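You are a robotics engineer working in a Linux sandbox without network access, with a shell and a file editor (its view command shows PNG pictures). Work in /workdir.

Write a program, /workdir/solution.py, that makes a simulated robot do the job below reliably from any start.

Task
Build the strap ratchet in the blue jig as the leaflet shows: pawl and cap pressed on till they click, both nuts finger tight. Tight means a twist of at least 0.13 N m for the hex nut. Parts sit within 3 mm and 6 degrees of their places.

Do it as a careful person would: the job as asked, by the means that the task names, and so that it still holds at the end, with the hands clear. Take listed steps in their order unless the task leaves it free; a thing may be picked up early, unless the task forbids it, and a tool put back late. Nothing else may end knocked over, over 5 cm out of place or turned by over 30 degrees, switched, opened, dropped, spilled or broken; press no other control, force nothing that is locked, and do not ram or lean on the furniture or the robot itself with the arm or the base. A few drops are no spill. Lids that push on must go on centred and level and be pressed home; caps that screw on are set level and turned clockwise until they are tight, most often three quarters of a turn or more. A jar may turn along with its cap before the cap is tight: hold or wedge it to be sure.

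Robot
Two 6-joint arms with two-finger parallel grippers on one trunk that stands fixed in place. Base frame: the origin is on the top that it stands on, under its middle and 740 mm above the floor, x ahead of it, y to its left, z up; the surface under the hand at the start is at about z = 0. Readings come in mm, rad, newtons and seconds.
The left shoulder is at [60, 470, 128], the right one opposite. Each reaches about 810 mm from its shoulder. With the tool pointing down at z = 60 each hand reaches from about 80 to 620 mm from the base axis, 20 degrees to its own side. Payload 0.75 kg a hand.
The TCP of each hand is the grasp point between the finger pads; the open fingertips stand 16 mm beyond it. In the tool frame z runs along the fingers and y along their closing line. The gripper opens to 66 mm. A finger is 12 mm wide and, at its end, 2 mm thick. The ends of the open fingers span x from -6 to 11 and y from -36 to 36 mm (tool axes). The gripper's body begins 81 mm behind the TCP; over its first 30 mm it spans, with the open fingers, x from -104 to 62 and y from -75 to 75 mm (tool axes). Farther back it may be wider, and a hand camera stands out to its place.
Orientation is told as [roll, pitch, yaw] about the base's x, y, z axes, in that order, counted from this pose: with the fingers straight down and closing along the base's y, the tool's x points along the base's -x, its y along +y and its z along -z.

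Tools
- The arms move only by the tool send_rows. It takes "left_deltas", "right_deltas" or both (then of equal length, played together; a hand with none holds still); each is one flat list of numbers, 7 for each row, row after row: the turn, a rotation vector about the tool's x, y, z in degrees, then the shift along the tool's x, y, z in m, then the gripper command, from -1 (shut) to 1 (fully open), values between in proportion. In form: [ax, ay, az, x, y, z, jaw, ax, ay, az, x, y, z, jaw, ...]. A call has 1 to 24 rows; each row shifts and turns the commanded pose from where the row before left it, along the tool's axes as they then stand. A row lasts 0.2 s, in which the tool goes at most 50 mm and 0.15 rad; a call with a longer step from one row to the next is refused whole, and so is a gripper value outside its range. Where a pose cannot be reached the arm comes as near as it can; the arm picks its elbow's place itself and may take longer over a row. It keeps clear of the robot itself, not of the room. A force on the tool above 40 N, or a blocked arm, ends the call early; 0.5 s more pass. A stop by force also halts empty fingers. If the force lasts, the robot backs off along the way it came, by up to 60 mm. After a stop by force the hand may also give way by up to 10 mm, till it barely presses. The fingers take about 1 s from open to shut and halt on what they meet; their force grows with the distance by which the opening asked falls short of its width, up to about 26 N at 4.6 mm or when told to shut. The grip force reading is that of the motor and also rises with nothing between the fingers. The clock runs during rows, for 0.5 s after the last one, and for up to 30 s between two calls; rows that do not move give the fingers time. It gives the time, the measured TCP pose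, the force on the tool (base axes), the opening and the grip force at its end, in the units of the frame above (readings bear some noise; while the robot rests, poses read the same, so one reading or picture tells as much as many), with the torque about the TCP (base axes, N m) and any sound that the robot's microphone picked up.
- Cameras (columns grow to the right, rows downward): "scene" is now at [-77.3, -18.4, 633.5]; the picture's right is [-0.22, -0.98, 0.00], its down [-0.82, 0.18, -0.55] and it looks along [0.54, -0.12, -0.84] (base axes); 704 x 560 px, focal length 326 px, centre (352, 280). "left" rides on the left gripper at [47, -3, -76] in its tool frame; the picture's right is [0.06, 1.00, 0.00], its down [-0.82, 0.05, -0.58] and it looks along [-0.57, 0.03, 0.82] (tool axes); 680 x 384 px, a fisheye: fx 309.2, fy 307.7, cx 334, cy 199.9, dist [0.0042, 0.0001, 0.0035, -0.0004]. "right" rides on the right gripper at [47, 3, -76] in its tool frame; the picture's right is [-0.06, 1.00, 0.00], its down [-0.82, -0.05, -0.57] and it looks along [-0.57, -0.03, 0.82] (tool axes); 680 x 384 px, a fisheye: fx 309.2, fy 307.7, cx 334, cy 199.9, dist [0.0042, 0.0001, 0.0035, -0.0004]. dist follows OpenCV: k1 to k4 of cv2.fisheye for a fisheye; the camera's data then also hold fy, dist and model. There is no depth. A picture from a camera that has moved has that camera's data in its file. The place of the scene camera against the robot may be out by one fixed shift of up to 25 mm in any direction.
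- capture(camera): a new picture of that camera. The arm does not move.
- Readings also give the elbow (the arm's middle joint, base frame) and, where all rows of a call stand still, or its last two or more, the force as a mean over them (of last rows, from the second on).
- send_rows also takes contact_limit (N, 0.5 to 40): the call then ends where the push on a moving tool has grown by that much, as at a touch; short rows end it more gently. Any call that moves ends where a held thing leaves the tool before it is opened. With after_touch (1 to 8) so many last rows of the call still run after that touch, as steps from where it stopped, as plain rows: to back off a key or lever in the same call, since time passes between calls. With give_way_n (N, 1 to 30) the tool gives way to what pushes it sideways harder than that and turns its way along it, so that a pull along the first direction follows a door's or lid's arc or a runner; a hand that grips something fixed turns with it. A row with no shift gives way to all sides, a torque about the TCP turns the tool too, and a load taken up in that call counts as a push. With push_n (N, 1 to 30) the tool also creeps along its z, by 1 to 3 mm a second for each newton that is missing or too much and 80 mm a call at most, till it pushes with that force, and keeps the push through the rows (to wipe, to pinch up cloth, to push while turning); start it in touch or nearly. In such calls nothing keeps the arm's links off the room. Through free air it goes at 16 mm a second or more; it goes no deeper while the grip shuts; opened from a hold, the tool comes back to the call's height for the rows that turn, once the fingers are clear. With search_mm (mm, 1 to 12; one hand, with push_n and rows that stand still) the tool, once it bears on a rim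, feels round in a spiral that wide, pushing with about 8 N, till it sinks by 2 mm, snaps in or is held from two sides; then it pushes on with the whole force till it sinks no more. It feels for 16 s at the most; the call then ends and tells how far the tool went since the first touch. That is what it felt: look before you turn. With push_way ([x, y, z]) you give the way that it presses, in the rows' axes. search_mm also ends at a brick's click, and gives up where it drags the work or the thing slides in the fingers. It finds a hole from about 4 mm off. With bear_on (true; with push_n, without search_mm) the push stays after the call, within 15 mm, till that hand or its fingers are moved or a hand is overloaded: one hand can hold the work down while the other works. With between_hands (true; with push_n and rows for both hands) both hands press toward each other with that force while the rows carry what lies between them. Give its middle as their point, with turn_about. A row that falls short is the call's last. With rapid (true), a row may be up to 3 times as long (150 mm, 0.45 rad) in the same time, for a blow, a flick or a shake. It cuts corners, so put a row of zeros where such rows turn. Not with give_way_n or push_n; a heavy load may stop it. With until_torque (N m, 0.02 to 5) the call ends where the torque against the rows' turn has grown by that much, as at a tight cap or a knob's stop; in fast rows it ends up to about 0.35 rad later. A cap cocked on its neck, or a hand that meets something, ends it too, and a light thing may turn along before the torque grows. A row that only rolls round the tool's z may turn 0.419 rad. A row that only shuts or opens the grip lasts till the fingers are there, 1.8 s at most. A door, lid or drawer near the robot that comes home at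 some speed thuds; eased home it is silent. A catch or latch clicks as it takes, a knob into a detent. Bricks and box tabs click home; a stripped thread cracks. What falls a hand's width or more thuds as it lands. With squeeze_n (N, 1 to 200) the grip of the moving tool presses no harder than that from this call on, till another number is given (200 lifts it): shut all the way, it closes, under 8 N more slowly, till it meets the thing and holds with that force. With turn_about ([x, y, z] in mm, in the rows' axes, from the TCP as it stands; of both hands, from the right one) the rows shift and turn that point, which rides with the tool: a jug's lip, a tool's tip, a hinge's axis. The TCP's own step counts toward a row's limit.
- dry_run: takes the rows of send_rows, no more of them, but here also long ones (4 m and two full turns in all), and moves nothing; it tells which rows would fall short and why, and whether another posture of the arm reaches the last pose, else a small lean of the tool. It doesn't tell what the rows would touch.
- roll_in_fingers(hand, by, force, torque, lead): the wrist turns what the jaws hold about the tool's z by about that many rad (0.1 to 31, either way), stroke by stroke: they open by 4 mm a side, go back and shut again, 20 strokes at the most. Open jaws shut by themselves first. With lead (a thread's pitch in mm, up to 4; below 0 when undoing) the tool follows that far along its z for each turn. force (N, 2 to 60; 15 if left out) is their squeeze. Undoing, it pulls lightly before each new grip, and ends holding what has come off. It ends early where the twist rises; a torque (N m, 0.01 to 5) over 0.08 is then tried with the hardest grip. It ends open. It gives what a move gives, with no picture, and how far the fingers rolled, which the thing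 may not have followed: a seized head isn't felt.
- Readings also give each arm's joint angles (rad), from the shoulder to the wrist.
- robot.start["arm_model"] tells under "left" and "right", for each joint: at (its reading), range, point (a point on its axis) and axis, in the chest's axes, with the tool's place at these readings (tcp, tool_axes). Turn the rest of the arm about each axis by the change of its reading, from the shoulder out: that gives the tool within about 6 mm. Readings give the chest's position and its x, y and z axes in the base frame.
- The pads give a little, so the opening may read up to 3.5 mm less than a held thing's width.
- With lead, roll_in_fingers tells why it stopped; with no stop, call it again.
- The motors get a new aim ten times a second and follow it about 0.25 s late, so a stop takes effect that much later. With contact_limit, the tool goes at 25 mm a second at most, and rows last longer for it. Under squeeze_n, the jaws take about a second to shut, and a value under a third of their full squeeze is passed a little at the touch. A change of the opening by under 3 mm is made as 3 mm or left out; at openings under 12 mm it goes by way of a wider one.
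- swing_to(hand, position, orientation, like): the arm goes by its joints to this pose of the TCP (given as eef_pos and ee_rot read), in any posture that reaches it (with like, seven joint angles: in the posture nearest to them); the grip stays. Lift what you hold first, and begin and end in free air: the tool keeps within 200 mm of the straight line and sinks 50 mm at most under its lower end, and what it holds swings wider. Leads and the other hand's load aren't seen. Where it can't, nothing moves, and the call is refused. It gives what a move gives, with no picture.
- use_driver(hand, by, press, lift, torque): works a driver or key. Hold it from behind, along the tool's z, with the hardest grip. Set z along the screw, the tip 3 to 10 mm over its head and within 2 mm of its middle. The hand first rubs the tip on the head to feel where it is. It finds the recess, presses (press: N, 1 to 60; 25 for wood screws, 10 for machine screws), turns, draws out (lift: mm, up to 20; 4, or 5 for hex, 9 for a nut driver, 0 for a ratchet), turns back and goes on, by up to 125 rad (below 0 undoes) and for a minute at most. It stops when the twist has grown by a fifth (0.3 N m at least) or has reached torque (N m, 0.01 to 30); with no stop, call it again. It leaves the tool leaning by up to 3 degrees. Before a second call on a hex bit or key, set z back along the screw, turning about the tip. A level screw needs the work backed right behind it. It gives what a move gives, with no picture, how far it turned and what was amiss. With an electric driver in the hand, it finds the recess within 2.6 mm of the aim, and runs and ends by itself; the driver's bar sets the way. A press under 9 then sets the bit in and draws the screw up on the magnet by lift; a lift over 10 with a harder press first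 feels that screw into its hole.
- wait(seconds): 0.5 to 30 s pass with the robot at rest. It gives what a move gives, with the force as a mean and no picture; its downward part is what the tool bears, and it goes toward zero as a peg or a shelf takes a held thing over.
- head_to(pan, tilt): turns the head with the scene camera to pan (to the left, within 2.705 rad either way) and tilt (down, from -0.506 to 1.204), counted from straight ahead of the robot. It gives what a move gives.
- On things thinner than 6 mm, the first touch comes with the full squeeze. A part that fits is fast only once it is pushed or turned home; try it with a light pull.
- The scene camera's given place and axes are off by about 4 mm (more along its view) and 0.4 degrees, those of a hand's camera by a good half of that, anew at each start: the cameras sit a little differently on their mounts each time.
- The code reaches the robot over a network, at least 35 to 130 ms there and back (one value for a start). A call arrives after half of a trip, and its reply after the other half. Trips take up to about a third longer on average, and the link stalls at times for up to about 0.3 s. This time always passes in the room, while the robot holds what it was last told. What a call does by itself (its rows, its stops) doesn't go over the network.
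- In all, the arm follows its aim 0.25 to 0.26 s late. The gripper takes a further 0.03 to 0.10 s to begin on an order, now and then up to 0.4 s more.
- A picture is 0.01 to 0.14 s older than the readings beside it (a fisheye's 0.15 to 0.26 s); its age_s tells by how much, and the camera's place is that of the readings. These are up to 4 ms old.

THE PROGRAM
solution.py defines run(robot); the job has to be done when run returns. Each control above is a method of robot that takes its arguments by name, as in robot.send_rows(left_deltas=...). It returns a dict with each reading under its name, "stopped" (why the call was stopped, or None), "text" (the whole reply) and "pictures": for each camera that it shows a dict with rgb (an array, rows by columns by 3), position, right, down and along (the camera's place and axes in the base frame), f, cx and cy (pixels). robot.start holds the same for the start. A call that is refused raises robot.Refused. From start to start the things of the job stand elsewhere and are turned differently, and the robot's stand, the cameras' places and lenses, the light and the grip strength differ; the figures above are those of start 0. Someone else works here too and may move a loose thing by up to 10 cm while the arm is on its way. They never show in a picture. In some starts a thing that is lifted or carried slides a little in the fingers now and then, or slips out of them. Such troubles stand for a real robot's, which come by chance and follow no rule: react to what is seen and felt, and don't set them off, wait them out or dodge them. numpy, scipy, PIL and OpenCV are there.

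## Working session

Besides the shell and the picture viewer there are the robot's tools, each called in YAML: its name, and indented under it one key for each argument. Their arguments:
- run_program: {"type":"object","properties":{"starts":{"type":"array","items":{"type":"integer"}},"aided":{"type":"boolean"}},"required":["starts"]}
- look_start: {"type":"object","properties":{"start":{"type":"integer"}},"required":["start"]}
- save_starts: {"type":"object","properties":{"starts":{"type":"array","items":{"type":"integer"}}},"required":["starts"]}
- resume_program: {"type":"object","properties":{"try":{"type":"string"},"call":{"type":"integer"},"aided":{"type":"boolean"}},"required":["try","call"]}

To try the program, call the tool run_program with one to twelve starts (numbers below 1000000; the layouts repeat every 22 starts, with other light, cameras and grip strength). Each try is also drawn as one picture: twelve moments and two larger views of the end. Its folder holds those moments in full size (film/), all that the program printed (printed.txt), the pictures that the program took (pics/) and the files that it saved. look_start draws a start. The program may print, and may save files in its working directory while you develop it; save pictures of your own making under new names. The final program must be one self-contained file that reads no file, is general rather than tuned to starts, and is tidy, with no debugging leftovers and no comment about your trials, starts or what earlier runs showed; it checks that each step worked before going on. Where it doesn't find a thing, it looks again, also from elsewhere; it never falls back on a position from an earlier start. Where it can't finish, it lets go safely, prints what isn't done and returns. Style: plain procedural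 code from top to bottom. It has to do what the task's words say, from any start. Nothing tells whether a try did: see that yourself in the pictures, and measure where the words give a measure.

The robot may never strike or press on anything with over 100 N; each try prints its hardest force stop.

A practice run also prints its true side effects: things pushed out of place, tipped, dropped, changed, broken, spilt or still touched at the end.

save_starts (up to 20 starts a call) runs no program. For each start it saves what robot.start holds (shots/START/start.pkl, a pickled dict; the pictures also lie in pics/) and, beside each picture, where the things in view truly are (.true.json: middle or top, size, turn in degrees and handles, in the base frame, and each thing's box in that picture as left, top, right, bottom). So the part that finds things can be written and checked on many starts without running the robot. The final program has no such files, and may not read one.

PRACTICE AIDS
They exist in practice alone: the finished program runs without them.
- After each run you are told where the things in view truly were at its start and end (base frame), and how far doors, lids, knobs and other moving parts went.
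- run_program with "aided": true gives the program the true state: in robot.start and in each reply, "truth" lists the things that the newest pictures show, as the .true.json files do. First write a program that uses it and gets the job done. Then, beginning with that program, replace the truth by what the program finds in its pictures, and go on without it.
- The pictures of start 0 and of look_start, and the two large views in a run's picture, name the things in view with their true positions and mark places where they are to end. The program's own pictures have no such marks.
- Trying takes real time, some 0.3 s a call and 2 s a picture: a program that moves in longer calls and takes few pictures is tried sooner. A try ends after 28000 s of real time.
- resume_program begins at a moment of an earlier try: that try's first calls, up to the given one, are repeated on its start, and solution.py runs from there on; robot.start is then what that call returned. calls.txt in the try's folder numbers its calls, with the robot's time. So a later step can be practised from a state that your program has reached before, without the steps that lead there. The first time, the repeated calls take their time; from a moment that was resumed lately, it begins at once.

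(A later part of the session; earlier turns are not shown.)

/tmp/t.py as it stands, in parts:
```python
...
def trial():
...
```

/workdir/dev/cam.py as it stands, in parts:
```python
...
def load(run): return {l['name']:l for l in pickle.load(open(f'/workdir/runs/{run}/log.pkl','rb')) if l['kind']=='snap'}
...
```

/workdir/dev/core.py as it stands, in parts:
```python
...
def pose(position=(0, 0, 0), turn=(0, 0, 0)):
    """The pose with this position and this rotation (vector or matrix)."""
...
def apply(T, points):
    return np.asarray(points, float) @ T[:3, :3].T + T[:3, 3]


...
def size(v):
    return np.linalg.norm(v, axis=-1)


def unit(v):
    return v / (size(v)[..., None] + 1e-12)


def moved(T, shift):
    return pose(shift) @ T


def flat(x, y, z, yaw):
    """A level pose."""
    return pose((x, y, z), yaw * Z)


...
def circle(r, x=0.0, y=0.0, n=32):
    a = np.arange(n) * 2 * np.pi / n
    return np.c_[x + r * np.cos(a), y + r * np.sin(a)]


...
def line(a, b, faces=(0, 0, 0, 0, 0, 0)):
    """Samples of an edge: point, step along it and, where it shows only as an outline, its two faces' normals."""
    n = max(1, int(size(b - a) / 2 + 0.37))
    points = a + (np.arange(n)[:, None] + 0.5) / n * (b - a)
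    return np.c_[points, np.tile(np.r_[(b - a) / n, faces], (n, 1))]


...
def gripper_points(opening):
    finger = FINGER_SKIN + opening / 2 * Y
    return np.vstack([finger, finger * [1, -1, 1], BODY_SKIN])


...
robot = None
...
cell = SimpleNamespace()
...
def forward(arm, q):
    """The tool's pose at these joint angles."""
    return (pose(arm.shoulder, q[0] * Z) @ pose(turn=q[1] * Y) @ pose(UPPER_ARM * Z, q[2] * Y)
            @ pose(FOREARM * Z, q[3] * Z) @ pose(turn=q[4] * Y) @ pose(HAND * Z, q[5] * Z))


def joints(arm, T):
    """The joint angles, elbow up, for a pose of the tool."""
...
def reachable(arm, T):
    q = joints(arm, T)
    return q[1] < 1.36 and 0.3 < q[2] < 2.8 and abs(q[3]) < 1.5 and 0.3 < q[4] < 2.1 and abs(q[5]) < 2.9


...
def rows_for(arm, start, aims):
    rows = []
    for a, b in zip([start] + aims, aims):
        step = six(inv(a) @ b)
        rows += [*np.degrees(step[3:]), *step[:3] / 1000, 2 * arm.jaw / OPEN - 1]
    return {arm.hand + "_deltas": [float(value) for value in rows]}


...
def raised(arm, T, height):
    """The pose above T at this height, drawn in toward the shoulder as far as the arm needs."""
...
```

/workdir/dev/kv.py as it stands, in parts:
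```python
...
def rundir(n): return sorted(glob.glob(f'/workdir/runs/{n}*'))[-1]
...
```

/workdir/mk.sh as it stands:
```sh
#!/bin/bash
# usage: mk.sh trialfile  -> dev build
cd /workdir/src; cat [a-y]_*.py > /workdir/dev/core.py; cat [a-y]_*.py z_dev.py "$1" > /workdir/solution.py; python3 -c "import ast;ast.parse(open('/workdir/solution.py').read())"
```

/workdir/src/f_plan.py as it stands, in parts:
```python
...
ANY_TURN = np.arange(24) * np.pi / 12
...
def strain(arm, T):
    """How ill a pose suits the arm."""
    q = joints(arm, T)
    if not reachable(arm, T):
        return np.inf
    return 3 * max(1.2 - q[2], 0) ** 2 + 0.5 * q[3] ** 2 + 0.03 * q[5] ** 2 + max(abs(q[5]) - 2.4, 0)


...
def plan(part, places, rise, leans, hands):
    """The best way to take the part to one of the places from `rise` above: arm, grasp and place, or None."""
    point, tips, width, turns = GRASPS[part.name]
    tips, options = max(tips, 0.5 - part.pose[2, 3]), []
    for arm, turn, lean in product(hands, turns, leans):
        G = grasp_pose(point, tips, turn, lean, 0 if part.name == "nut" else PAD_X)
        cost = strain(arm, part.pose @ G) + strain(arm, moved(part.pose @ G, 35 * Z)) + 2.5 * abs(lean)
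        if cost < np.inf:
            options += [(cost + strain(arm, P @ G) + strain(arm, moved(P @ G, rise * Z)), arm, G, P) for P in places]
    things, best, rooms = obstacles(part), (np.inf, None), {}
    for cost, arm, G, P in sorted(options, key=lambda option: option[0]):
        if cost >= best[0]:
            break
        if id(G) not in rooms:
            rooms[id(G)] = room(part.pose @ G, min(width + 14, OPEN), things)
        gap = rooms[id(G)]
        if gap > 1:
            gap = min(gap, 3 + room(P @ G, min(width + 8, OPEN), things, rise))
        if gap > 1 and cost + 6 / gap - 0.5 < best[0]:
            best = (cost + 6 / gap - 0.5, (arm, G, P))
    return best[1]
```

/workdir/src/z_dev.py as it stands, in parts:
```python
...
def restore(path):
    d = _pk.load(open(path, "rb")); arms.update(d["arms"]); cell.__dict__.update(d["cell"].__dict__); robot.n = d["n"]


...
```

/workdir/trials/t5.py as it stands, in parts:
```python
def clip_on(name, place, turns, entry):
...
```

```bash
cd /workdir && cat trials/lib.py trials/t5.py trials/t6.py trials/t7.py; cat dev/kv.py dev/viz.py dev/r6.py; ls runs | tail -12
```

```text
FULL = {"spool": "slotted spool", "wheel": "toothed wheel", "grip": "handle grip", "sleeve": "spacer sleeve", "cap": "spool cap", "pawl": "locking pawl", "nut": "hex nut"}
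NAMES = [("spool", 0), ("sleeve", 0), ("grip", 0), ("pawl", 0), ("cap", 0), ("nut", 0), ("nut", 1), ("wheel", 0), ("wheel", 1), ("lower handle arm", 0), ("lower frame plate", 0), ("upper frame plate", 0), ("upper handle arm", 0)]


def truth_pose(name, k=0):
    t = [t for t in cell.truth if t["name"] == FULL.get(name, name)][k]
    yaw = np.radians(t["yaw"]) + np.pi * ("frame" in name) + np.pi / 6 * (name == "nut")
    c = SHAPES[name]["corners"]; mid = (c.min(0) + c.max(0)) / 2
    return flat(*t["centre"], yaw) @ pose(-mid)


def err(arm, T, p=np.zeros(3)):
    return np.r_[apply(tool(arm), p) - apply(T, p), turn_of(tool(arm) @ inv(T)) * 57.3]


def truth_things(start):
    import json
    cell.truth = json.load(open(f"/workdir/shots/{start}/pics/000_scene.true.json"))["things"]
    t = [t for t in cell.truth if t["name"] == "leaflet"][0]
    cell.loose = [SimpleNamespace(name=n, shape=SHAPES[n], pose=truth_pose(n, k)) for n, k in NAMES]
    cell.furniture = [(LEAFLET, flat(*t["centre"][:2], 0, np.radians(t["yaw"])))]
    cell.built = []; cell.assembly = JIG


def status(arm, target, tag):
    say(tag, six(inv(target) @ held_pose(arm)) * DEG, "pull", (goal(arm)[:3, 3] - tool(arm)[:3, 3]).round(1))


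def hover(arm, place, entry, far=True):
    """entry: how far above its place the part meets its seat"""
    key = apply(place, entry * Z)
    target = cell.jig @ place
    (travel if far else glide)(arm, moved(target, (entry + 15) * Z) @ inv(arm.grasp)); status(arm, target, "arrived")
    for ups in ((12, 8), (5, 2.5)):
        pic = look(arm); see_held(arm, pic); target = see_jig(arm, pic, key) @ place
        for up in ups: lead(arm, target, entry + up)
    for _ in range(2):
        if size((held_pose(arm) - target)[:2, 3]) > 0.9 and above(arm, target) > entry: lead(arm, target, above(arm, target) - 0.4)
    return target


def tip_in(arm, place, far=True):
    inward = unit((arm.shoulder - cell.jig[:3, 3]) * [1, 1, 0])
    tilt = 0.13 * np.cross(Z, inward)
    aslant = moved(place @ pose(turn=tilt @ (cell.jig @ place)[:3, :3]), -1.5 * inward @ cell.jig[:3, :3])
    start = hover(arm, aslant, 10, far)
    target = start @ inv(aslant) @ place
    for _ in range(3):
        if above(arm, start) > 10.8 and lag(arm) < 8: lead(arm, start, 10.3)
    shift(arm, 2.5 * Z, rest=0)
    for _ in range(2):
        if (held_pose(arm) - target)[:3, 3] @ inward < -0.6: lead(arm, moved(start, 2.2 * inward), above(arm, start), 1.0)
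    if sink(arm, target, 4.5):
        q = joints(arm, about(held_pose(arm)[:3, 3], -tilt) @ goal(arm)) + [0, 0, -0.012, 0, 0.005, 0]
        send(arm, [forward(arm, joints(arm, goal(arm)) + [0, 0, -0.012, 0, 0.005, 0])], 0)
        send(arm, thinned([goal(arm), forward(arm, q)], 1) if 0 else [forward(arm, k) for k in np.linspace(joints(arm, goal(arm)), q, 6)]); status(arm, target, "straight")
    return target


def see_built(arm, part, place):
    """measures the part on the assembly"""
    top = max(part.shape["corners"][:, 2].max() + place[2, 3] + 25, 150)
    rise(arm, top - tool(arm)[2, 3]); set_jaw(arm, OPEN)
    pic = look(arm)
    J, _, f0 = measure(pic, cell.assembly, cell.jig, spread(1.2, 0.004), [(part.shape, cell.jig @ place)], (6, 4, 2))
    F, cov, found = measure(pic, part.shape, J @ place, spread([0.7, 0.7, 2], [0.004, 0.004, 0.04]), [(cell.assembly, J)], (6, 4, 2))
    say("built", part.name, "found %.2f %.2f" % (f0, found), six(inv(J @ place) @ F) * DEG, "sd", np.sqrt(np.diag(cov)) * DEG); keep("built " + part.name, pic, T=F, name=part.name)
    U = levelled(inv(J) @ F); U[2, 3] = place[2, 3]
    cell.built.append((part.shape, U)); cell.assembly = joined([(JIG, np.eye(4))] + cell.built)


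LEANS = (0, .17, -.17, .35, -.35, .52, -.52)


def use(arm):
    for other in arms.values():
        if other is not arm and tool(other)[1, 3] * other.side < 560: park(other)


def relay(part, spot):
    arm, G, P = plan(part, [flat(*spot, 0, yaw_of(part.pose) + a) for a in (0, 0.3, -0.3)], 25, LEANS, arms.values())
    say("relay", part.name, arm.hand, "tilt %.0f" % (180 - 57.3 * tilt_of(G)))
    use(arm); take(arm, part, G)
    travel(arm, moved(P, 12 * Z) @ inv(arm.grasp)); lead(arm, P, 5); sink(arm, P, -3)
    let_go(arm); part.pose[2, 3] = 0; cell.loose.append(part)
    rise(arm, 110)


def fetch(name, k, place, turns, entry, leans=LEANS, spot=None):
    part = [p for p in cell.loose if p.name == name][k]
    places = [cell.jig @ place @ pose(turn=a * Z) for a in turns]
    if spot: relay(part, spot)
    arm, G, P = plan(part, places, entry + 22, leans, arms.values())
    say("=====", name, arm.hand, "tilt %.0f" % (180 - 57.3 * tilt_of(G)), "turn %.0f" % (57.3 * yaw_of(G @ pose(turn=DOWN))), joints(arm, P @ G))
    use(arm); take(arm, part, G)
    return arm, inv(cell.jig) @ P


def fit(name, k, place, turns, entry, **kw):
    arm, place = fetch(name, k, place, turns, entry, **kw)
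    cell.place = place; checkpoint("held_" + name.replace(" ", "_") + str(len(cell.built)))
    put(arm, place, entry)


def put(arm, place, entry):
    name = arm.held.name
    target = tip_in(arm, place) if name == "spool" else hover(arm, place, entry)
    if not sink(arm, target, entry - 5):
        see_held(arm, look(arm)); status(arm, target, "stalled"); cell.target = target; checkpoint("stall"); raise Trouble("stalled")
    sink(arm, target, 12, 25); sink(arm, target, -2)
    see_held(arm, look(arm)); status(arm, target, "end")
    if above(arm, target) > (5 if name == "spool" else 2.5):
        cell.target = target; checkpoint("stall"); raise Trouble("stalled low")
    see_built(arm, let_go(arm), place); checkpoint("built_" + name.replace(" ", "_") + str(len(cell.built)))


STEPS = [
    lambda: fit("spool", 0, flat(0, 0, 14, 0), HALF_TURNS, 9.5),
    lambda: fit("lower handle arm", 0, flat(0, 0, 24, 0), (0,), 88, spot=(170, 60)),
    lambda: fit("wheel", 0, flat(0, 0, 28, 0), HALF_TURNS, 84),
    lambda: fit("lower frame plate", 0, flat(0, 0, 32, np.pi), (0,), 80),
    lambda: fit("grip", 0, moved(flat(0, 0, 4, 0), apply(cell.built[1][1], 115 * X)), ANY_TURN, 89),
    lambda: fit("sleeve", 0, moved(flat(0, 0, 4, 0), apply(cell.built[3][1], 100 * X)), ANY_TURN, 72),
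    lambda: fit("upper frame plate", 0, moved(cell.built[3][1], 58 * Z), (0,), 22),
    lambda: fit("wheel", 0, flat(*cell.built[0][1][:2, 3], 94, yaw_of(cell.built[0][1])), HALF_TURNS, 18),
    lambda: fit("upper handle arm", 0, moved(cell.built[1][1], 74 * Z), (0,), 19),
]


def rough_jig(p):
    xs, ys = np.arange(100, 520, 2.), np.arange(-400, 400, 2.)
    P = np.stack(np.meshgrid(xs, ys, [12.], indexing="ij"), -1)[:, :, 0]
    im = sample(p["rgb"], pixels(p, apply(inv(camera_pose(p)), P))).astype(float)
    m = ((im[..., 2] > 1.3 * im[..., 0]) & (im[..., 2] > im[..., 1] * 1.1) & (im[..., 1] > im[..., 0] * 1.1)).astype("uint8")
    n, l, st, ce = cv2.connectedComponentsWithStats(m); k = 1 + np.argmax(st[1:, 4])
    c = cv2.minAreaRect(P[l == k][:, :2].astype("f"))[0]
    return flat(c[0], c[1] + 7, 0, -np.pi / 2)




def clip_on(name, place, turns, entry):
    arm, place = fetch(name, 0, place, turns, entry)
    cell.place = place; checkpoint("held_" + name)
    target = hover(arm, place, entry)
    sink(arm, target, -2)
    see_held(arm, look(arm)); status(arm, target, "end"); cell.target = target; checkpoint("set_" + name)
    part = let_go(arm); rise(arm, 30); keep("after", look(arm))
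    top = apply(part.pose, 13 * Z)
    set_jaw(arm, 0)
    T = tool(arm); T = moved(T, top - apply(T, (PAD_X, 0, TIP_Z))); p = np.array([PAD_X, 0, TIP_Z])
    glide(arm, moved(T, 12 * Z))
    for up in (8, 4, 1, -1):
        steer(arm, moved(T, up * Z), p); say("   ", err(arm, T, p), "lag %.1f" % lag(arm), arm.force)
    for f in (5, 10, 15, 20, 25, 30):
        press(arm, f); say("  press", f, err(arm, T, p), "pull", (goal(arm) - tool(arm))[:3, 3], arm.force, [k for k in cell.reply if "sound" in k])
        if "click" in cell.reply["text"]: print(cell.reply["text"][-300:]); break
    see_built(arm, part, place); checkpoint("built_" + name)


def trial():
    restore("/workdir/runs/026_start17/ck_held_wheel7.pkl")
    arm = [a for a in arms.values() if a.held][0]
    put(arm, cell.place, 18)
    STEPS[8]()
    clip_on("cap", flat(0, 0, 102, 0), ANY_TURN, 10)
    clip_on("pawl", flat(*apply(cell.built[6][1], (55, -4, 4)), 0), (0,), 10)


def trial():
    set_up(robot.start)
    for arm in arms.values(): park(arm)
    p = robot.capture(camera="scene")["pictures"]["scene"]
    cell.jig = cell.jig_guess = rough_jig(p); cell.sightings = []
    for arm in arms.values():
        calibrate(arm)
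        say(arm.hand, len(cell.sightings), "offsets", arm.offsets * 57.3, "mount", six(inv(arm.told_mount) @ arm.mount) * DEG, "vs tips", six(inv(arm.tip_mount) @ arm.mount) * DEG, "jig", six(cell.jig) * DEG)
        park(arm)
    for hand, q, seen, w in cell.sightings:
        print(hand, six(inv(forward(arms[hand], q + arms[hand].offsets) @ arms[hand].mount @ seen) @ cell.jig) * DEG)
    truth_things(17)
    checkpoint("cal")
    for step in STEPS: step()


def trial():
    set_up(robot.start); arm = arms["right"]; rng = np.random.default_rng(1); out = []
    for k in range(260):
        r, b = rng.uniform(110, 260), rng.uniform(-0.6, 2.0)
        p = arm.shoulder * [1, 1, 0] + (r * np.cos(b), r * np.sin(b), rng.choice([18, 18, 40, 80, 150]))
        T = pose(p, Rotation.from_euler("xyz", (0, -rng.choice([0, 0, .17, -.17, .35, -.35, -.52]), b + rng.uniform(-2.8, 2.8))).as_matrix() @ DOWN)
        arm.jaw = rng.choice([30, 66])
        U = moved(T, (200 - p[2]) * Z + 60 * np.array([np.cos(b), np.sin(b), 0]))
        rep = robot.dry_run(**rows_for(arm, arm.aim, [U, T]))
        out.append((T, arm.jaw, {a: b for a, b in rep.items()}))
    _pk.dump((arm, out), open("dry.pkl", "wb"))
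import sys,pickle,glob
sys.path.insert(0,'/workdir/dev')
import core
from core import *
import viz
np.set_printoptions(precision=2,suppress=True,linewidth=200)
DEG=np.array([1,1,1,57.3,57.3,57.3])
def rundir(n): return sorted(glob.glob(f'/workdir/runs/{n}*'))[-1]
def keeps(run):
    L=pickle.load(open(rundir(run)+'/log.pkl','rb')); out=[]
    for l in L:
        if l[0]=='keep':
            p=prepare(l[2]); p['tag']=l[1]
            a=[a for a in p['arms'].values() if size((tool(a)@a.mount)[:3,3]-p['eye'][:3,3])<1]
            p['arm']=a[0] if a else None
            p['cover']=fingers(inv(a[0].mount),a[0].opening) if a else []
            out.append(p)
    return out
def ov(p,things,s=3,crop=None,pad=20,label=None):
    im=viz.overlay(p,[(a,inv(p['eye'])@T) for a,T in things],p['cover'],s,crop,pad).copy()
    cv2.putText(im,label or f"{p.get('n')} {p.get('tag')}",(3,14),0,0.5,(255,255,0),1); return im
def raw(p,crop=(0,0,680,384),s=2): return ov(p,[],s,crop)
from core import *
from PIL import Image
def overlay(pic,things,others=(),s=3,crop=None,pad=20):
    im=(255*(pic['rgb']/255.)**0.7).astype('uint8'); im=cv2.resize(im,None,fx=s,fy=s,interpolation=cv2.INTER_CUBIC); U=[]
    for i,(part,T) in enumerate(things):
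        p,t=visible_edges(pic,part,T,[x for j,x in enumerate(things) if j!=i]+list(others))
        if not len(p): continue
        uv=pixels(pic,apply(T,p)); U.append(uv)
        for u in (uv+0.5)*s-0.5: cv2.circle(im,tuple(int(round(x*8)) for x in u),8,[(0,255,0),(255,0,255),(0,255,255),(255,255,0),(255,60,60)][i%5],-1,cv2.LINE_AA,3)
    if crop is None and U:
        U=np.vstack(U); a=(U.min(0)-pad).clip(0).astype(int); b=(U.max(0)+pad).astype(int); crop=(a[0],a[1],b[0],b[1])
    return im[crop[1]*s:crop[3]*s,crop[0]*s:crop[2]*s] if crop else im
def tile(ims,width=1800,path='/tmp/m.png'):
    x=y=h=0;P=[]
    for im in ims:
        if x+im.shape[1]>width and x: x=0;y+=h;h=0
        P.append((x,y));x+=im.shape[1]+4;h=max(h,im.shape[0]+4)
    W=Image.new('RGB',(max(p[0]+im.shape[1] for p,im in zip(P,ims)),y+h))
    for p,im in zip(P,ims): W.paste(Image.fromarray(im),p)
    W.save(path)
import sys,pickle,re,collections
sys.path.insert(0,'/workdir/dev')
from kv import *
arm,out=pickle.load(open(rundir('028')+'/dry.pkl','rb'))
c=collections.Counter(re.sub(r'[-\d.]+','#',o[2]['text'])[:260] for o in out)
for k,v in c.most_common(8): print(v,k)
017_start17
018_start17
019_start17
020_start17
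021_start17
022_start17
023_start17
024_start17
025_start17
026_start17
027_start17
028_start17
```

```bash
cd /workdir && sed -i 's/set_up(robot.start); arm = arms\["right"\]/restore("\/workdir\/runs\/023_start17\/ck_cal.pkl"); arm = arms["right"]/' trials/t7.py && cat trials/lib.py trials/t7.py > /tmp/t.py; ./mk.sh /tmp/t.py; tail -14 solution.py | head -3; grep -n "restore(" solution.py
```

```text
1003:def restore(path):
1167:    restore("/workdir/runs/023_start17/ck_cal.pkl"); arm = arms["right"]; rng = np.random.default_rng(1); out = []
```

resume_program:
  try: "023_start17"
  call: 29

```text
start 17: the program ran to its end; ended at 101 s after 260 calls; force stops 0; side effects: none; picture: runs/029_start17/film.png
truly, at the start (base frame, mm): slotted spool middle [438.0, -43.0, 49.0], turned -127.0 degrees; lower handle arm middle [404.0, 322.0, 67.0], turned -81.0 degrees; toothed wheel middle [350.0, -240.0, 23.0], turned -90.0 degrees; lower frame plate middle [331.0, 306.0, 59.0], turned -81.0 degrees; spacer sleeve middle [260.0, 35.0, 27.0], turned 105.0 degrees; handle grip middle [177.0, -396.0, 35.0], turned -3.0 degrees; upper frame plate middle [257.0, 295.0, 28.0], turned -81.0 degrees; toothed wheel middle [350.0, -340.0, 23.0], turned -90.0 degrees; upper handle arm middle [182.0, 289.0, 23.0], turned -81.0 degrees; locking pawl middle [563.0, -358.0, 7.0], turned 120.0 degrees; spool cap middle [176.0, -323.0, 7.0], turned -126.0 degrees; hex nut middle [265.0, -264.0, 15.0], turned -56.0 degrees; hex nut middle [451.0, 8.0, 6.0], turned 116.0 degrees; plate rest middle [296.0, 304.0, 11.0], turned -81.0 degrees; ratchet parts board middle [350.0, -300.0, 14.0], turned -90.0 degrees; leaflet middle [630.0, -64.0, 133.0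], turned -90.0 degrees
truly, at the end (base frame, mm): slotted spool middle [438.0, -43.0, 49.0], turned -127.0 degrees; lower handle arm middle [404.0, 322.0, 67.0], turned -81.0 degrees; toothed wheel middle [350.0, -240.0, 23.0], turned -90.0 degrees; lower frame plate middle [331.0, 306.0, 59.0], turned -81.0 degrees; spacer sleeve middle [260.0, 35.0, 27.0], turned 105.0 degrees; handle grip middle [177.0, -396.0, 35.0], turned -3.0 degrees; upper frame plate middle [257.0, 295.0, 28.0], turned -81.0 degrees; toothed wheel middle [350.0, -340.0, 23.0], turned -90.0 degrees; upper handle arm middle [182.0, 289.0, 23.0], turned -81.0 degrees; locking pawl middle [563.0, -358.0, 7.0], turned 120.0 degrees; spool cap middle [176.0, -323.0, 7.0], turned -126.0 degrees; hex nut middle [265.0, -264.0, 15.0], turned -56.0 degrees; hex nut middle [451.0, 8.0, 6.0], turned 116.0 degrees; plate rest middle [296.0, 304.0, 11.0], turned -81.0 degrees; ratchet parts board middle [350.0, -300.0, 14.0], turned -90.0 degrees
[289 72s] end wall 36 cpu 1
```

```bash
cd /workdir && cat > dev/r6.py <<'EOF'
import sys,pickle,re,collections
sys.path.insert(0,'/workdir/dev')
from kv import *
arm,out=pickle.load(open(rundir('029')+'/dry.pkl','rb'))
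c=collections.Counter(re.sub(r'[-\d.]+','#',o[2]['text'])[:300] for o in out)
for k,v in c.most_common(8): print(v,k)
rows=[]
for T,jaw,rep in out:
    q=joints(arm,T); bad=[v for k,v in rep.items() if 'short' in k]
    b=np.arctan2(*(T[:3,3]-arm.shoulder)[1::-1])
    pts=apply(T,gripper_points(jaw))-arm.shoulder*[1,1,0]
    low=pts[pts[:,2]<190]
    r=size(low[:,:2]).min() if len(low) else 999
    rows.append((r,size((T[:3,3]-arm.shoulder)[:2]),T[2,3],b,q[1],q[2],q[4],q[5],jaw,str(bad)[:90], reachable(arm,T)))
rows.sort()
for r in rows:
    if r[9]!='[]' or r[0]<75: print(np.round(r[:9],2),r[9],r[10])
EOF
python3 dev/r6.py | cut -c1-220 | head -120
```

```text
169 every row is in reach
32 right hand would fall short: row # (row #: the arm would meet the robot's body; short by # mm and # rad; no clear posture reaches the last pose from here)
31 right hand would fall short: row #, # (row #: joint # at its end (# is at the shoulder); short by # mm and # rad; another posture of the arm reaches the last pose)
18 right hand would fall short: row # (row #: the arm would meet the robot's body; short by # mm and # rad; no clear posture reaches the last pose from here; it does with the tool turned by [#, #, #] rad about the base a
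6 right hand would fall short: row #, # (row #: joint # at its end (# is at the shoulder); short by # mm and # rad; no clear posture reaches the last pose from here; it does with the tool turned by [#, #, #] rad about th
4 right hand would fall short: row #, # (row #: joint # at its end (# is at the shoulder); short by # mm and # rad; no clear posture reaches the last pose from here)
[  4.56 115.08  18.    -0.11  -0.71   2.82   0.83  -1.09  66.  ] ["row 2 (row 2: the arm would meet the robot's body; short by 66.0 mm and 0.0 rad; no clea False
[  8.89 114.81  80.     1.5   -0.68   2.63   1.35  -1.17  66.  ] ['row 1, 2 (row 1: joint 6 at its end (1 is at the shoulder); short by 90.0 mm and 0.506 r True
[  9.59 113.14  18.     1.87  -0.83   2.84   0.78   0.27  66.  ] ["row 2 (row 2: the arm would meet the robot's body; short by 52.0 mm and 0.0 rad; no clea False
[ 16.84 132.09  40.    -0.43  -0.49   2.73   1.03  -1.17  66.  ] ["row 2 (row 2: the arm would meet the robot's body; short by 52.0 mm and 0.0 rad; no clea True
[ 28.1  124.65  80.     0.38  -0.6    2.52   1.16  -1.87  66.  ] ["row 2 (row 2: the arm would meet the robot's body; short by 22.0 mm and 0.0 rad; no clea True
[ 28.49 115.09  18.    -0.48  -0.55   2.74   0.8   -0.52  30.  ] ["row 2 (row 2: the arm would meet the robot's body; short by 58.0 mm and 0.0 rad; no clea True
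[ 29.9  113.03  80.    -0.17  -0.76   2.58   1.16  -0.27  66.  ] ["row 2 (row 2: the arm would meet the robot's body; short by 11.0 mm and 0.0 rad; no clea True
[ 29.96 112.51  40.     0.68  -0.46   2.65   1.07   2.04  66.  ] ["row 2 (row 2: the arm would meet the robot's body; short by 68.0 mm and 0.0 rad; no clea True
[ 32.06 152.77  80.     1.88  -0.56   2.54   1.05   1.35  66.  ] [] True
[ 32.51 121.56  40.     0.67  -0.48   2.63   0.97   1.67  30.  ] ["row 2 (row 2: the arm would meet the robot's body; short by 61.0 mm and 0.0 rad; no clea True
[ 34.17 126.46  40.    -0.07  -0.41   2.58   0.97   1.04  66.  ] ["row 2 (row 2: the arm would meet the robot's body; short by 59.0 mm and 0.0 rad; no clea True
[ 35.03 122.31  40.     1.81  -0.43   2.59   0.98   2.15  66.  ] ["row 2 (row 2: the arm would meet the robot's body; short by 63.0 mm and 0.0 rad; no clea True
[ 35.23 110.83  80.     0.73  -0.44   2.48   1.32  -0.83  30.  ] ["row 2 (row 2: the arm would meet the robot's body; short by 22.0 mm and 0.0 rad; no clea True
[ 38.37 122.28  18.    -0.04  -0.52   2.73   0.77   0.33  30.  ] ["row 2 (row 2: the arm would meet the robot's body; short by 48.0 mm and 0.0 rad; no clea True
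[ 43.6  152.57  40.    -0.32  -0.39   2.62   0.88   1.62  66.  ] ["row 2 (row 2: the arm would meet the robot's body; short by 39.0 mm and 0.0 rad; no clea True
[ 44.19 135.21  18.    -0.4   -0.2    2.68   0.93  -0.83  66.  ] ["row 2 (row 2: the arm would meet the robot's body; short by 73.0 mm and 0.0 rad; no clea True
[ 45.63 161.49  18.     1.98  -0.23   2.7    0.78   1.08  66.  ] ["row 2 (row 2: the arm would meet the robot's body; short by 54.0 mm and 0.0 rad; no clea True
[ 45.66 157.43  18.     1.96  -0.3    2.67   0.71  -1.56  66.  ] ['row 1, 2 (row 1: joint 6 at its end (1 is at the shoulder); short by 132.0 mm and 0.454  True
[ 45.69 124.15  40.     1.76  -0.36   2.6    1.05   1.04  30.  ] ["row 2 (row 2: the arm would meet the robot's body; short by 64.0 mm and 0.0 rad; no clea True
[ 45.82 121.99  18.     0.11  -0.24   2.63   0.93  -0.9   66.  ] ["row 2 (row 2: the arm would meet the robot's body; short by 73.0 mm and 0.0 rad; no clea True
[ 47.55 133.43  18.     1.93  -0.17   2.66   0.95   0.77  30.  ] ["row 2 (row 2: the arm would meet the robot's body; short by 76.0 mm and 0.0 rad; no clea True
[ 47.63 132.36  40.     1.91  -0.29   2.52   1.02   0.85  30.  ] ["row 2 (row 2: the arm would meet the robot's body; short by 56.0 mm and 0.0 rad; no clea True
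[ 48.04 115.64  40.    -0.33  -0.22   2.52   1.12  -2.55  66.  ] ["row 2 (row 2: the arm would meet the robot's body; short by 69.0 mm and 0.0 rad; no clea True
[ 49.04 123.76  80.    -0.05  -0.21   2.4    1.37  -0.58  30.  ] ["row 2 (row 2: the arm would meet the robot's body; short by 24.0 mm and 0.0 rad; no clea True
[ 49.64 134.34  18.     1.27  -0.31   2.63   0.81   1.6   30.  ] ["row 2 (row 2: the arm would meet the robot's body; short by 54.0 mm and 0.0 rad; no clea True
[ 49.75 138.7   18.    -0.39  -0.27   2.65   0.84  -1.17  66.  ] ["row 2 (row 2: the arm would meet the robot's body; short by 69.0 mm and 0.0 rad; no clea True
[ 49.83 111.46 150.     0.25  -0.5    2.32   1.67  -0.85  66.  ] [] True
[ 49.88 123.08  18.     0.36   0.02   2.49   1.08  -0.43  30.  ] ["row 2 (row 2: the arm would meet the robot's body; short by 83.0 mm and 0.0 rad; no clea True
[ 51.19 126.62  18.     0.53  -0.32   2.62   0.84   1.49  66.  ] ["row 2 (row 2: the arm would meet the robot's body; short by 79.0 mm and 0.0 rad; no clea True
[ 51.92 166.44  40.     1.02  -0.43   2.64   0.74   2.    30.  ] [] True
[ 52.65 129.83  40.     0.41  -0.29   2.52   1.03  -2.38  30.  ] ["row 2 (row 2: the arm would meet the robot's body; short by 51.0 mm and 0.0 rad; no clea True
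[ 54.13 117.    18.     1.87  -0.37   2.65   0.86   0.12  30.  ] ["row 2 (row 2: the arm would meet the robot's body; short by 29.0 mm and 0.0 rad; no clea True
[ 54.38 163.97  80.     1.07  -0.45   2.46   1.02   0.88  66.  ] [] True
[ 55.46 138.77  18.     0.8   -0.13   2.51   0.92  -2.74  30.  ] ['row 1, 2 (row 1: joint 6 at its end (1 is at the shoulder); short by 46.0 mm and 0.419 r True
[ 55.89 136.34  18.    -0.42  -0.27   2.6    0.82   2.41  30.  ] ["row 2 (row 2: the arm would meet the robot's body; short by 49.0 mm and 0.0 rad; no clea True
[ 56.13 145.68  18.     1.23  -0.37   2.66   0.7   -0.52  30.  ] ["row 2 (row 2: the arm would meet the robot's body; short by 25.0 mm and 0.0 rad; no clea True
[ 57.33 122.6  150.     0.21  -0.61   2.28   1.48  -1.38  66.  ] [] True
[ 58.05 161.04  18.    -0.31  -0.23   2.63   0.75   1.37  30.  ] ["row 2 (row 2: the arm would meet the robot's body; short by 46.0 mm and 0.0 rad; no clea True
[ 58.52 112.31 150.     0.19  -0.49   2.26   1.62   2.37  66.  ] [] True
[ 58.74 123.95  18.     1.9   -0.07   2.5    1.01   0.44  66.  ] ["row 2 (row 2: the arm would meet the robot's body; short by 77.0 mm and 0.0 rad; no clea True
[ 58.86 134.99  40.     1.78  -0.37   2.56   0.95  -1.44  30.  ] ['row 1, 2 (row 1: joint 6 at its end (1 is at the shoulder); short by 149.0 mm and 0.96 r True
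[ 60.06 139.94  18.     0.14  -0.19   2.55   0.87  -2.23  66.  ] ["row 2 (row 2: the arm would meet the robot's body; short by 48.0 mm and 0.0 rad; no clea True
[ 60.29 129.14  18.    -0.02  -0.17   2.54   0.92   0.43  66.  ] ["row 2 (row 2: the arm would meet the robot's body; short by 54.0 mm and 0.0 rad; no clea True
[ 60.61 158.02  18.     1.2   -0.24   2.59   0.74  -1.8   66.  ] ['row 1, 2 (row 1: joint 6 at its end (1 is at the shoulder); short by 95.0 mm and 0.663 r True
[ 60.82 191.5   18.     0.51  -0.23   2.7    0.55  -1.4   30.  ] ['row 1, 2 (row 1: joint 6 at its end (1 is at the shoulder); short by 45.0 mm and 0.506 r True
[ 62.6  140.52  18.     0.08  -0.06   2.5    0.97   0.64  30.  ] ["row 2 (row 2: the arm would meet the robot's body; short by 46.0 mm and 0.0 rad; no clea True
[ 63.34 173.18  18.    -0.32  -0.21   2.57   0.68   0.96  66.  ] ["row 2 (row 2: the arm would meet the robot's body; short by 21.0 mm and 0.0 rad; no clea True
[ 64.44 165.74  18.     1.65  -0.2    2.56   0.73   1.35  30.  ] ["row 2 (row 2: the arm would meet the robot's body; short by 30.0 mm and 0.0 rad; no clea True
[ 65.02 149.56  80.     1.7   -0.35   2.49   1.23   1.01  66.  ] ["row 2 (row 2: the arm would meet the robot's body; short by 10.0 mm and 0.0 rad; no clea True
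[ 66.32 139.04  18.     1.77   0.07   2.44   1.07  -0.45  66.  ] ['row 1, 2 (row 1: joint 6 at its end (1 is at the shoulder); short by 182.0 mm and 1.274  True
[ 66.41 115.85  18.    -0.25  -0.06   2.49   1.04  -0.28  30.  ] ["row 2 (row 2: the arm would meet the robot's body; short by 68.0 mm and 0.0 rad; no clea True
[ 67.41 146.71  18.    -0.03  -0.14   2.51   0.88   2.39  30.  ] ["row 2 (row 2: the arm would meet the robot's body; short by 38.0 mm and 0.0 rad; no clea True
[ 67.96 157.78  40.     1.32  -0.3    2.53   0.89   1.48  30.  ] ["row 2 (row 2: the arm would meet the robot's body; short by 12.0 mm and 0.0 rad; no clea True
[ 68.27 113.97  80.     0.56  -0.41   2.44   1.28   0.09  30.  ] ["row 2 (row 2: the arm would meet the robot's body; short by 19.0 mm and 0.0 rad; no clea True
[ 68.85 180.91  18.     1.48  -0.3    2.67   0.5   -0.86  66.  ] ["row 2 (row 2: the arm would meet the robot's body; short by 5.0 mm and 0.0 rad; no clear True
[ 70.3  147.82  80.     0.85  -0.23   2.36   1.26   0.73  66.  ] ["row 2 (row 2: the arm would meet the robot's body; short by 10.0 mm and 0.0 rad; no clea True
[ 70.42 114.13 150.     1.36  -0.55   2.26   1.56   0.74  30.  ] [] True
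[ 71.92 153.14  80.     1.44  -0.39   2.41   1.12   2.38  66.  ] [] True
[ 72.3  150.08  40.     0.14  -0.14   2.46   1.05  -0.79  66.  ] ["row 2 (row 2: the arm would meet the robot's body; short by 25.0 mm and 0.0 rad; no clea True
[ 73.44 141.71  18.    -0.24   0.04   2.39   1.05   2.96  66.  ] [] False
[ 73.78 149.61  18.     0.27  -0.2    2.56   0.82   1.29  30.  ] ["row 2 (row 2: the arm would meet the robot's body; short by 43.0 mm and 0.0 rad; no clea True
[ 74.32 126.98 150.     0.61  -0.59   2.27   1.46  -0.74  66.  ] [] True
[ 74.37 115.94 150.     0.77  -0.74   2.34   1.45   2.21  30.  ] [] True
[ 74.74 149.74  40.    -0.55  -0.27   2.51   0.95  -1.23  30.  ] ["row 2 (row 2: the arm would meet the robot's body; short by 38.0 mm and 0.0 rad; no clea True
[ 75.52 155.53  18.     2.    -0.12   2.5    0.86  -2.27  30.  ] ['row 1, 2 (row 1: joint 6 at its end (1 is at the shoulder); short by 149.0 mm and 0.628  True
[ 76.2  144.78  18.     1.59   0.04   2.39   1.04  -2.9   30.  ] ['row 1, 2 (row 1: joint 6 at its end (1 is at the shoulder); short by 70.0 mm and 0.279 r True
[ 77.7  130.71  18.     0.5   -0.15   2.52   0.93   0.25  30.  ] ["row 2 (row 2: the arm would meet the robot's body; short by 18.0 mm and 0.0 rad; no clea True
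[ 78.85 111.65 150.     1.06  -0.66   2.3    1.5   -2.55  30.  ] ['row 1, 2 (row 1: joint 6 at its end (1 is at the shoulder); short by 51.0 mm and 0.367 r True
[ 81.49 157.79  18.     1.36  -0.18   2.53   0.79  -1.44  30.  ] ['row 1, 2 (row 1: joint 6 at its end (1 is at the shoulder); short by 138.0 mm and 1.117  True
[ 85.12 235.83  40.     1.33  -0.2    2.57   0.45   1.88  30.  ] ["row 2 (row 2: the arm would meet the robot's body; short by 8.0 mm and 0.0 rad; no clear True
[ 85.4  165.4   40.     1.55  -0.11   2.5    1.03  -0.85  66.  ] ['row 1, 2 (row 1: joint 6 at its end (1 is at the shoulder); short by 149.0 mm and 0.908  True
[ 88.44 186.77  18.     1.87  -0.07   2.44   0.77  -2.51  30.  ] ['row 1, 2 (row 1: joint 6 at its end (1 is at the shoulder); short by 121.0 mm and 0.367  True
[ 89.06 149.6  150.     1.26  -0.41   2.22   1.51  -1.01  66.  ] ['row 1, 2 (row 1: joint 6 at its end (1 is at the shoulder); short by 138.0 mm and 1.187  True
[ 92.44 167.64  18.     0.02   0.07   2.44   1.    -0.63  30.  ] ["row 2 (row 2: the arm would meet the robot's body; short by 9.0 mm and 0.0 rad; no clear True
[ 92.88 171.19  80.     0.66  -0.23   2.32   1.16  -2.3   30.  ] ['row 1, 2 (row 1: joint 6 at its end (1 is at the shoulder); short by 68.0 mm and 0.785 r True
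[ 96.74 235.62  18.     1.93  -0.07   2.5    0.44   2.23  66.  ] ["row 2 (row 2: the arm would meet the robot's body; short by 3.0 mm and 0.0 rad; no clear True
[103.03 180.68  18.     1.19   0.01   2.38   0.89  -2.59  30.  ] ['row 1, 2 (row 1: joint 6 at its end (1 is at the shoulder); short by 81.0 mm and 0.506 r True
[104.11 146.83 150.     1.4   -0.51   2.23   1.42  -1.86  30.  ] ['row 1, 2 (row 1: joint 6 at its end (1 is at the shoulder); short by 116.0 mm and 0.803  True
[107.68 194.82  18.     1.84  -0.04   2.42   0.77  -2.05  30.  ] ['row 1, 2 (row 1: joint 6 at its end (1 is at the shoulder); short by 158.0 mm and 0.663  True
[113.4  145.07 150.     1.75  -0.52   2.24   1.42  -2.69  66.  ] ['row 1, 2 (row 1: joint 6 at its end (1 is at the shoulder); short by 79.0 mm and 0.262 r True
[121.19 196.5   18.     1.93   0.12   2.38   0.96  -0.73  66.  ] ['row 1, 2 (row 1: joint 6 at its end (1 is at the shoulder); short by 207.0 mm and 0.995  True
[123.37 185.91 150.     1.44  -0.35   2.15   1.36  -1.72  66.  ] ['row 1, 2 (row 1: joint 6 at its end (1 is at the shoulder); short by 148.0 mm and 1.047  True
[124.26 218.79  18.     1.1    0.     2.39   0.71  -1.73  30.  ] ['row 1, 2 (row 1: joint 6 at its end (1 is at the shoulder); short by 116.0 mm and 0.803  True
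[127.87 203.52  18.     1.42   0.07   2.31   0.89  -2.54  66.  ] ['row 1, 2 (row 1: joint 6 at its end (1 is at the shoulder); short by 106.0 mm and 0.524  True
[136.53 222.23  80.     0.55  -0.12   2.22   1.04  -2.27  30.  ] ['row 1, 2 (row 1: joint 6 at its end (1 is at the shoulder); short by 64.0 mm and 0.733 r True
[145.08 238.2   18.     1.64   0.07   2.32   0.73  -1.5   66.  ] ['row 1, 2 (row 1: joint 6 at its end (1 is at the shoulder); short by 205.0 mm and 1.292  True
[148.84 257.15  80.     1.3   -0.09   2.24   0.89  -1.71  30.  ] ['row 1, 2 (row 1: joint 6 at its end (1 is at the shoulder); short by 137.0 mm and 0.716  True
[149.87 237.89  80.     0.94  -0.08   2.24   1.01  -1.38  30.  ] ['row 1, 2 (row 1: joint 6 at its end (1 is at the shoulder); short by 125.0 mm and 1.03 r True
[151.32 217.31  40.     0.68   0.17   2.14   1.15  -2.73  30.  ] ['row 1, 2 (row 1: joint 6 at its end (1 is at the shoulder); short by 56.0 mm and 0.524 r True
[156.37 238.22  40.     1.7    0.07   2.21   0.93  -1.07  30.  ] ['row 1, 2 (row 1: joint 6 at its end (1 is at the shoulder); short by 217.0 mm and 1.239  True
[165.95 212.49 150.     1.45  -0.19   2.12   1.42  -1.11  30.  ] ['row 1, 2 (row 1: joint 6 at its end (1 is at the shoulder); short by 172.0 mm and 1.082  True
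[170.78 230.43  80.     1.71   0.09   2.06   1.27  -2.55  66.  ] ['row 1, 2 (row 1: joint 6 at its end (1 is at the shoulder); short by 142.0 mm and 0.559  True
[171.74 250.29  18.     1.75   0.28   2.09   1.04  -0.61  66.  ] ['row 1, 2 (row 1: joint 6 at its end (1 is at the shoulder); short by 252.0 mm and 1.536  True
[173.1  233.2  150.     1.55  -0.37   2.2    1.08  -2.27  66.  ] ['row 1, 2 (row 1: joint 6 at its end (1 is at the shoulder); short by 111.0 mm and 0.401  True
[174.78 213.69 150.     1.57  -0.15   2.01   1.43  -2.6   66.  ] ['row 1, 2 (row 1: joint 6 at its end (1 is at the shoulder); short by 108.0 mm and 0.436  True
[180.11 253.12  18.     1.47   0.26   2.12   0.99  -2.39  30.  ] ['row 1, 2 (row 1: joint 6 at its end (1 is at the shoulder); short by 153.0 mm and 0.803  True
[184.67 252.95  40.     1.18   0.29   1.98   1.21  -2.92  66.  ] ['row 1, 2 (row 1: joint 6 at its end (1 is at the shoulder); short by 60.0 mm and 0.262 r False
[188.55 249.44 150.     1.67  -0.13   1.97   1.29  -1.63  66.  ] ['row 1, 2 (row 1: joint 6 at its end (1 is at the shoulder); short by 198.0 mm and 1.012  True
[197.2  235.35 150.     1.83   0.     1.95   1.52  -0.85  30.  ] ['row 1, 2 (row 1: joint 6 at its end (1 is at the shoulder); short by 242.0 mm and 1.326  True
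[203.64 254.9  150.     1.98  -0.13   2.01   1.28  -1.44  30.  ] ['row 1, 2 (row 1: joint 6 at its end (1 is at the shoulder); short by 232.0 mm and 0.89 r True
[205.76 248.83 150.     1.5   -0.07   1.96   1.38  -1.14  30.  ] ['row 1, 2 (row 1: joint 6 at its end (1 is at the shoulder); short by 203.0 mm and 1.222  True
[238.14 258.06 150.     0.95   0.12   1.77   1.59  -2.84  66.  ] ['row 1, 2 (row 1: joint 6 at its end (1 is at the shoulder); short by 56.0 mm and 0.314 r True
```

```bash
cd /workdir && cat > dev/r7.py <<'EOF'
import sys,pickle,re,collections
sys.path.insert(0,'/workdir/dev')
from kv import *
arm,out=pickle.load(open(rundir('029')+'/dry.pkl','rb'))
print(arm.shoulder)
im=np.full((900,1500,3),255,'uint8')
for T,jaw,rep in out:
    q=joints(arm,T); bad=str([v for k,v in rep.items() if 'short' in k])
    if 'joint' in bad: continue
    bad=bad!='[]'
    p=T[:3,3]-arm.shoulder
    c=(0,0,255) if bad else (0,160,0)
    cv2.circle(im,(int((q[2]-1.7)*600),int(850-q[4]*450)),4,c,-1)
    if T[2,3]<50:
        u=(int(900+p[0]*2),int(600-p[1]*2)); cv2.circle(im,u,4,c,-1); w=T[:3,3]-60*T[:3,2]-arm.shoulder
        cv2.line(im,u,(int(900+w[0]*2),int(600-w[1]*2)),c)
cv2.circle(im,(900,600),5,(0,0,0),-1)
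for v in (2,2.2,2.4,2.6): cv2.putText(im,str(v),(int((v-1.7)*600),880),0,.5,(0,0,0))
for v in (.5,1,1.5): cv2.putText(im,str(v),(0,int(850-v*450)),0,.5,(0,0,0))
for r in (150,200): cv2.circle(im,(900,600),2*r,(200,200,200))
cv2.imwrite('/tmp/m.png',im)
EOF
python3 dev/r7.py; grep -h "===== grip" runs/026_start17/log.txt
```

```text
[  60.3 -470.1  128. ]
[184 316s] ===== grip right tilt -0 turn 30 [ 0.89  0.65  1.3   0.    1.2  -0.67]
```

View /tmp/m.png

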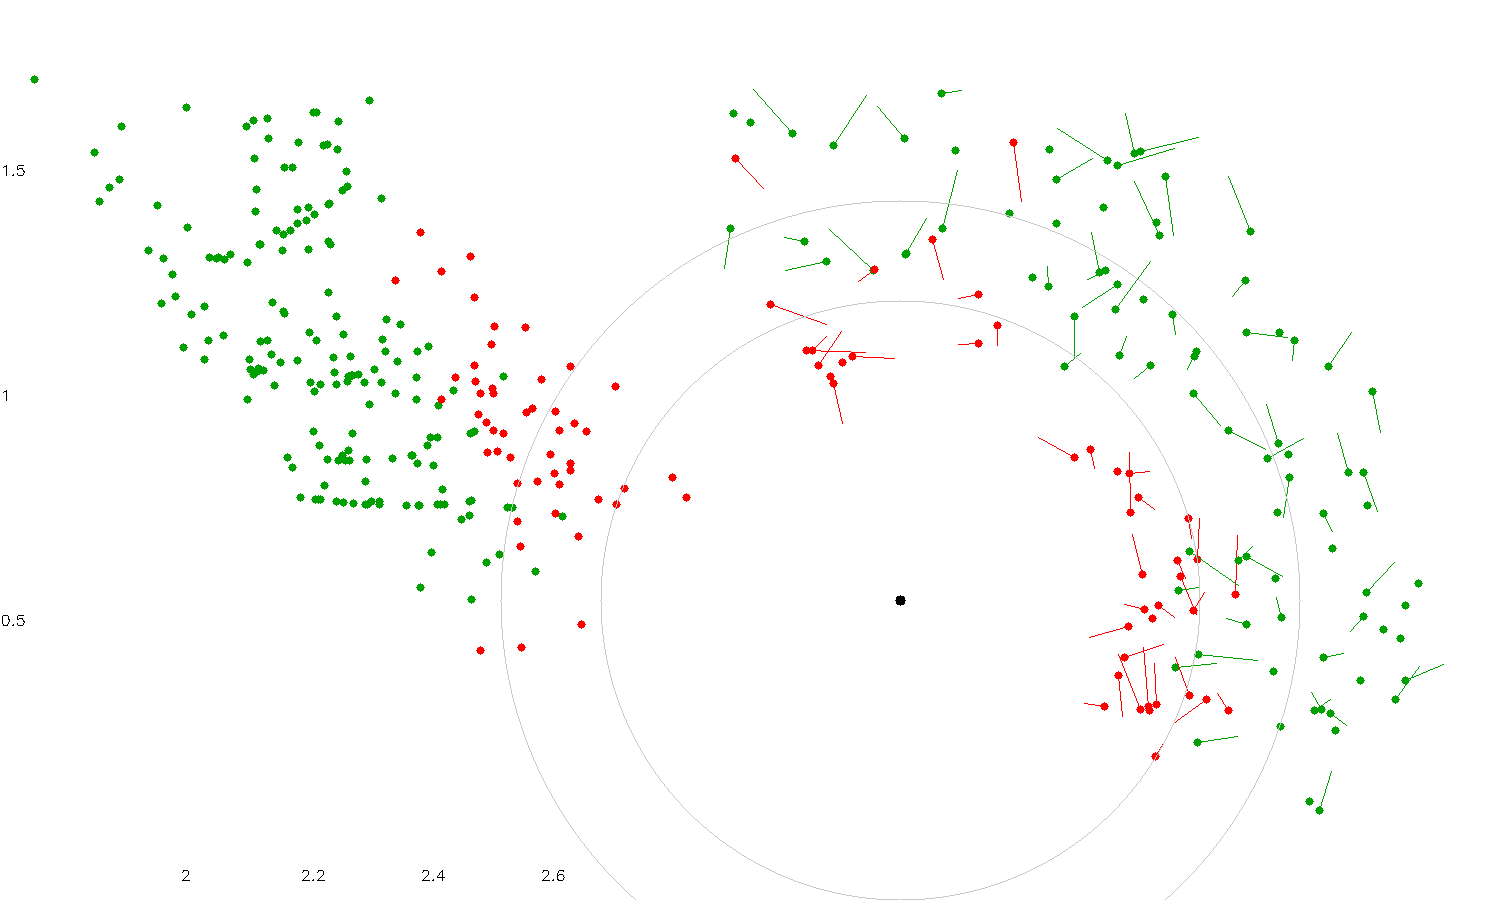

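```bash
cd /workdir && python3 - <<'EOF'
import re
p='src/f_plan.py'; s=open(p).read()
s=s.replace('''    return 3 * max(1.2 - q[2], 0) ** 2 + 0.5 * q[3] ** 2 + 0.03 * q[5] ** 2 + max(abs(q[5]) - 2.4, 0)
''','''    return (3 * max(1.2 - q[2], 0) ** 2 + 3 * max(q[2] - 2.3, 0) + 0.5 * q[3] ** 2 + 0.03 * q[5] ** 2
            + max(abs(q[5]) - 2.4, 0))


def passable(arm, T):
    """Whether the arm keeps clear of its own base round this pose."""
    if joints(arm, T)[2] < 2.3:
        return True
    T = moved(T, 4 * unit((arm.shoulder - T[:3, 3]) * [1, 1, 0]) - 5 * Z)
    over, there = (joints(arm, U) - arm.offsets for U in (raised(arm, T, 200), T))
    aims = [forward(arm, q) for q in [*np.linspace(joints(arm, arm.aim), over, 6)[1:], there]]
    return not any("fall short" in key for key in robot.dry_run(**rows_for(arm, arm.aim, aims)))
''')
s=s.replace('''        if gap > 1 and cost + 6 / gap - 0.5 < best[0]:
            best = (cost + 6 / gap - 0.5, (arm, G, P))
''','''        if gap > 1 and cost + 6 / gap - 0.5 < best[0]:
            if passable(arm, part.pose @ G) and passable(arm, P @ G):
                best = (cost + 6 / gap - 0.5, (arm, G, P))
''')
open(p,'w').write(s)
p='trials/t5.py'; s=open(p).read()
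s=s[:s.index('def trial')]+'''def trial():
    restore("/workdir/runs/027_start17/ck_built_upper_handle_arm9.pkl")
    clip_on("cap", flat(0, 0, 102, 0), ANY_TURN, 10)
    clip_on("pawl", flat(*apply(cell.built[6][1], (55, -4, 4)), 0), (0,), 10)
'''
open(p,'w').write(s)
EOF
cat trials/lib.py trials/t5.py > /tmp/t.py; ./mk.sh /tmp/t.py
```

```text
(no output)
```

resume_program:
  try: "027_start17"
  call: 338

```text
start 17: the program ran to its end; ended at 690 s after 87 calls; force stops 3, the hardest at 40 N; side effects: none; picture: runs/030_start17/film.png
truly, at the start (base frame, mm): slotted spool middle [438.0, -43.0, 49.0], turned -127.0 degrees; lower handle arm middle [404.0, 322.0, 67.0], turned -81.0 degrees; toothed wheel middle [350.0, -240.0, 23.0], turned -90.0 degrees; lower frame plate middle [331.0, 306.0, 59.0], turned -81.0 degrees; spacer sleeve middle [260.0, 35.0, 27.0], turned 105.0 degrees; handle grip middle [177.0, -396.0, 35.0], turned -3.0 degrees; upper frame plate middle [257.0, 295.0, 28.0], turned -81.0 degrees; toothed wheel middle [350.0, -340.0, 23.0], turned -90.0 degrees; upper handle arm middle [182.0, 289.0, 23.0], turned -81.0 degrees; locking pawl middle [563.0, -358.0, 7.0], turned 120.0 degrees; spool cap middle [176.0, -323.0, 7.0], turned -126.0 degrees; hex nut middle [265.0, -264.0, 15.0], turned -56.0 degrees; hex nut middle [451.0, 8.0, 6.0], turned 116.0 degrees; plate rest middle [296.0, 304.0, 11.0], turned -81.0 degrees; ratchet parts board middle [350.0, -300.0, 14.0], turned -90.0 degrees; leaflet middle [630.0, -64.0, 133.0], turned -90.0 degrees
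truly, at the end (base frame, mm): slotted spool middle [350.0, -1.0, 65.0], turned -87.0 degrees; lower handle arm middle [350.0, -56.0, 72.0], turned -89.0 degrees; toothed wheel middle [350.0, -1.0, 32.0], turned -89.0 degrees; lower frame plate middle [350.0, 46.0, 72.0], turned -90.0 degrees; spacer sleeve middle [351.0, 98.0, 65.0], turned 67.0 degrees; handle grip middle [351.0, -115.0, 65.0], turned 54.0 degrees; upper frame plate middle [350.0, 46.0, 99.0], turned -90.0 degrees; toothed wheel middle [350.0, -1.0, 98.0], turned -89.0 degrees; upper handle arm middle [351.0, -56.0, 102.0], turned -89.0 degrees; locking pawl middle [351.0, 43.0, 103.0], turned -92.0 degrees; spool cap middle [350.0, -1.0, 113.0], turned 82.0 degrees; hex nut middle [265.0, -264.0, 15.0], turned -56.0 degrees; hex nut middle [451.0, 8.0, 6.0], turned 116.0 degrees; leaflet middle [630.0, -64.0, 133.0], turned -90.0 degrees; plate rest middle [296.0, 304.0, 11.0], turned -81.0 degrees; ratchet parts board middle [350.0, -300.0, 14.0], turned -90.0 degrees
und 0.64 0.83 [-0.24 -0.29  1.12 -0.01  0.03 -0.67] sd [0.26 0.07 0.38 0.22 0.22 0.25]
[425 690s] checkpoint built_pawl
[425 690s] end wall 241 cpu 4
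```

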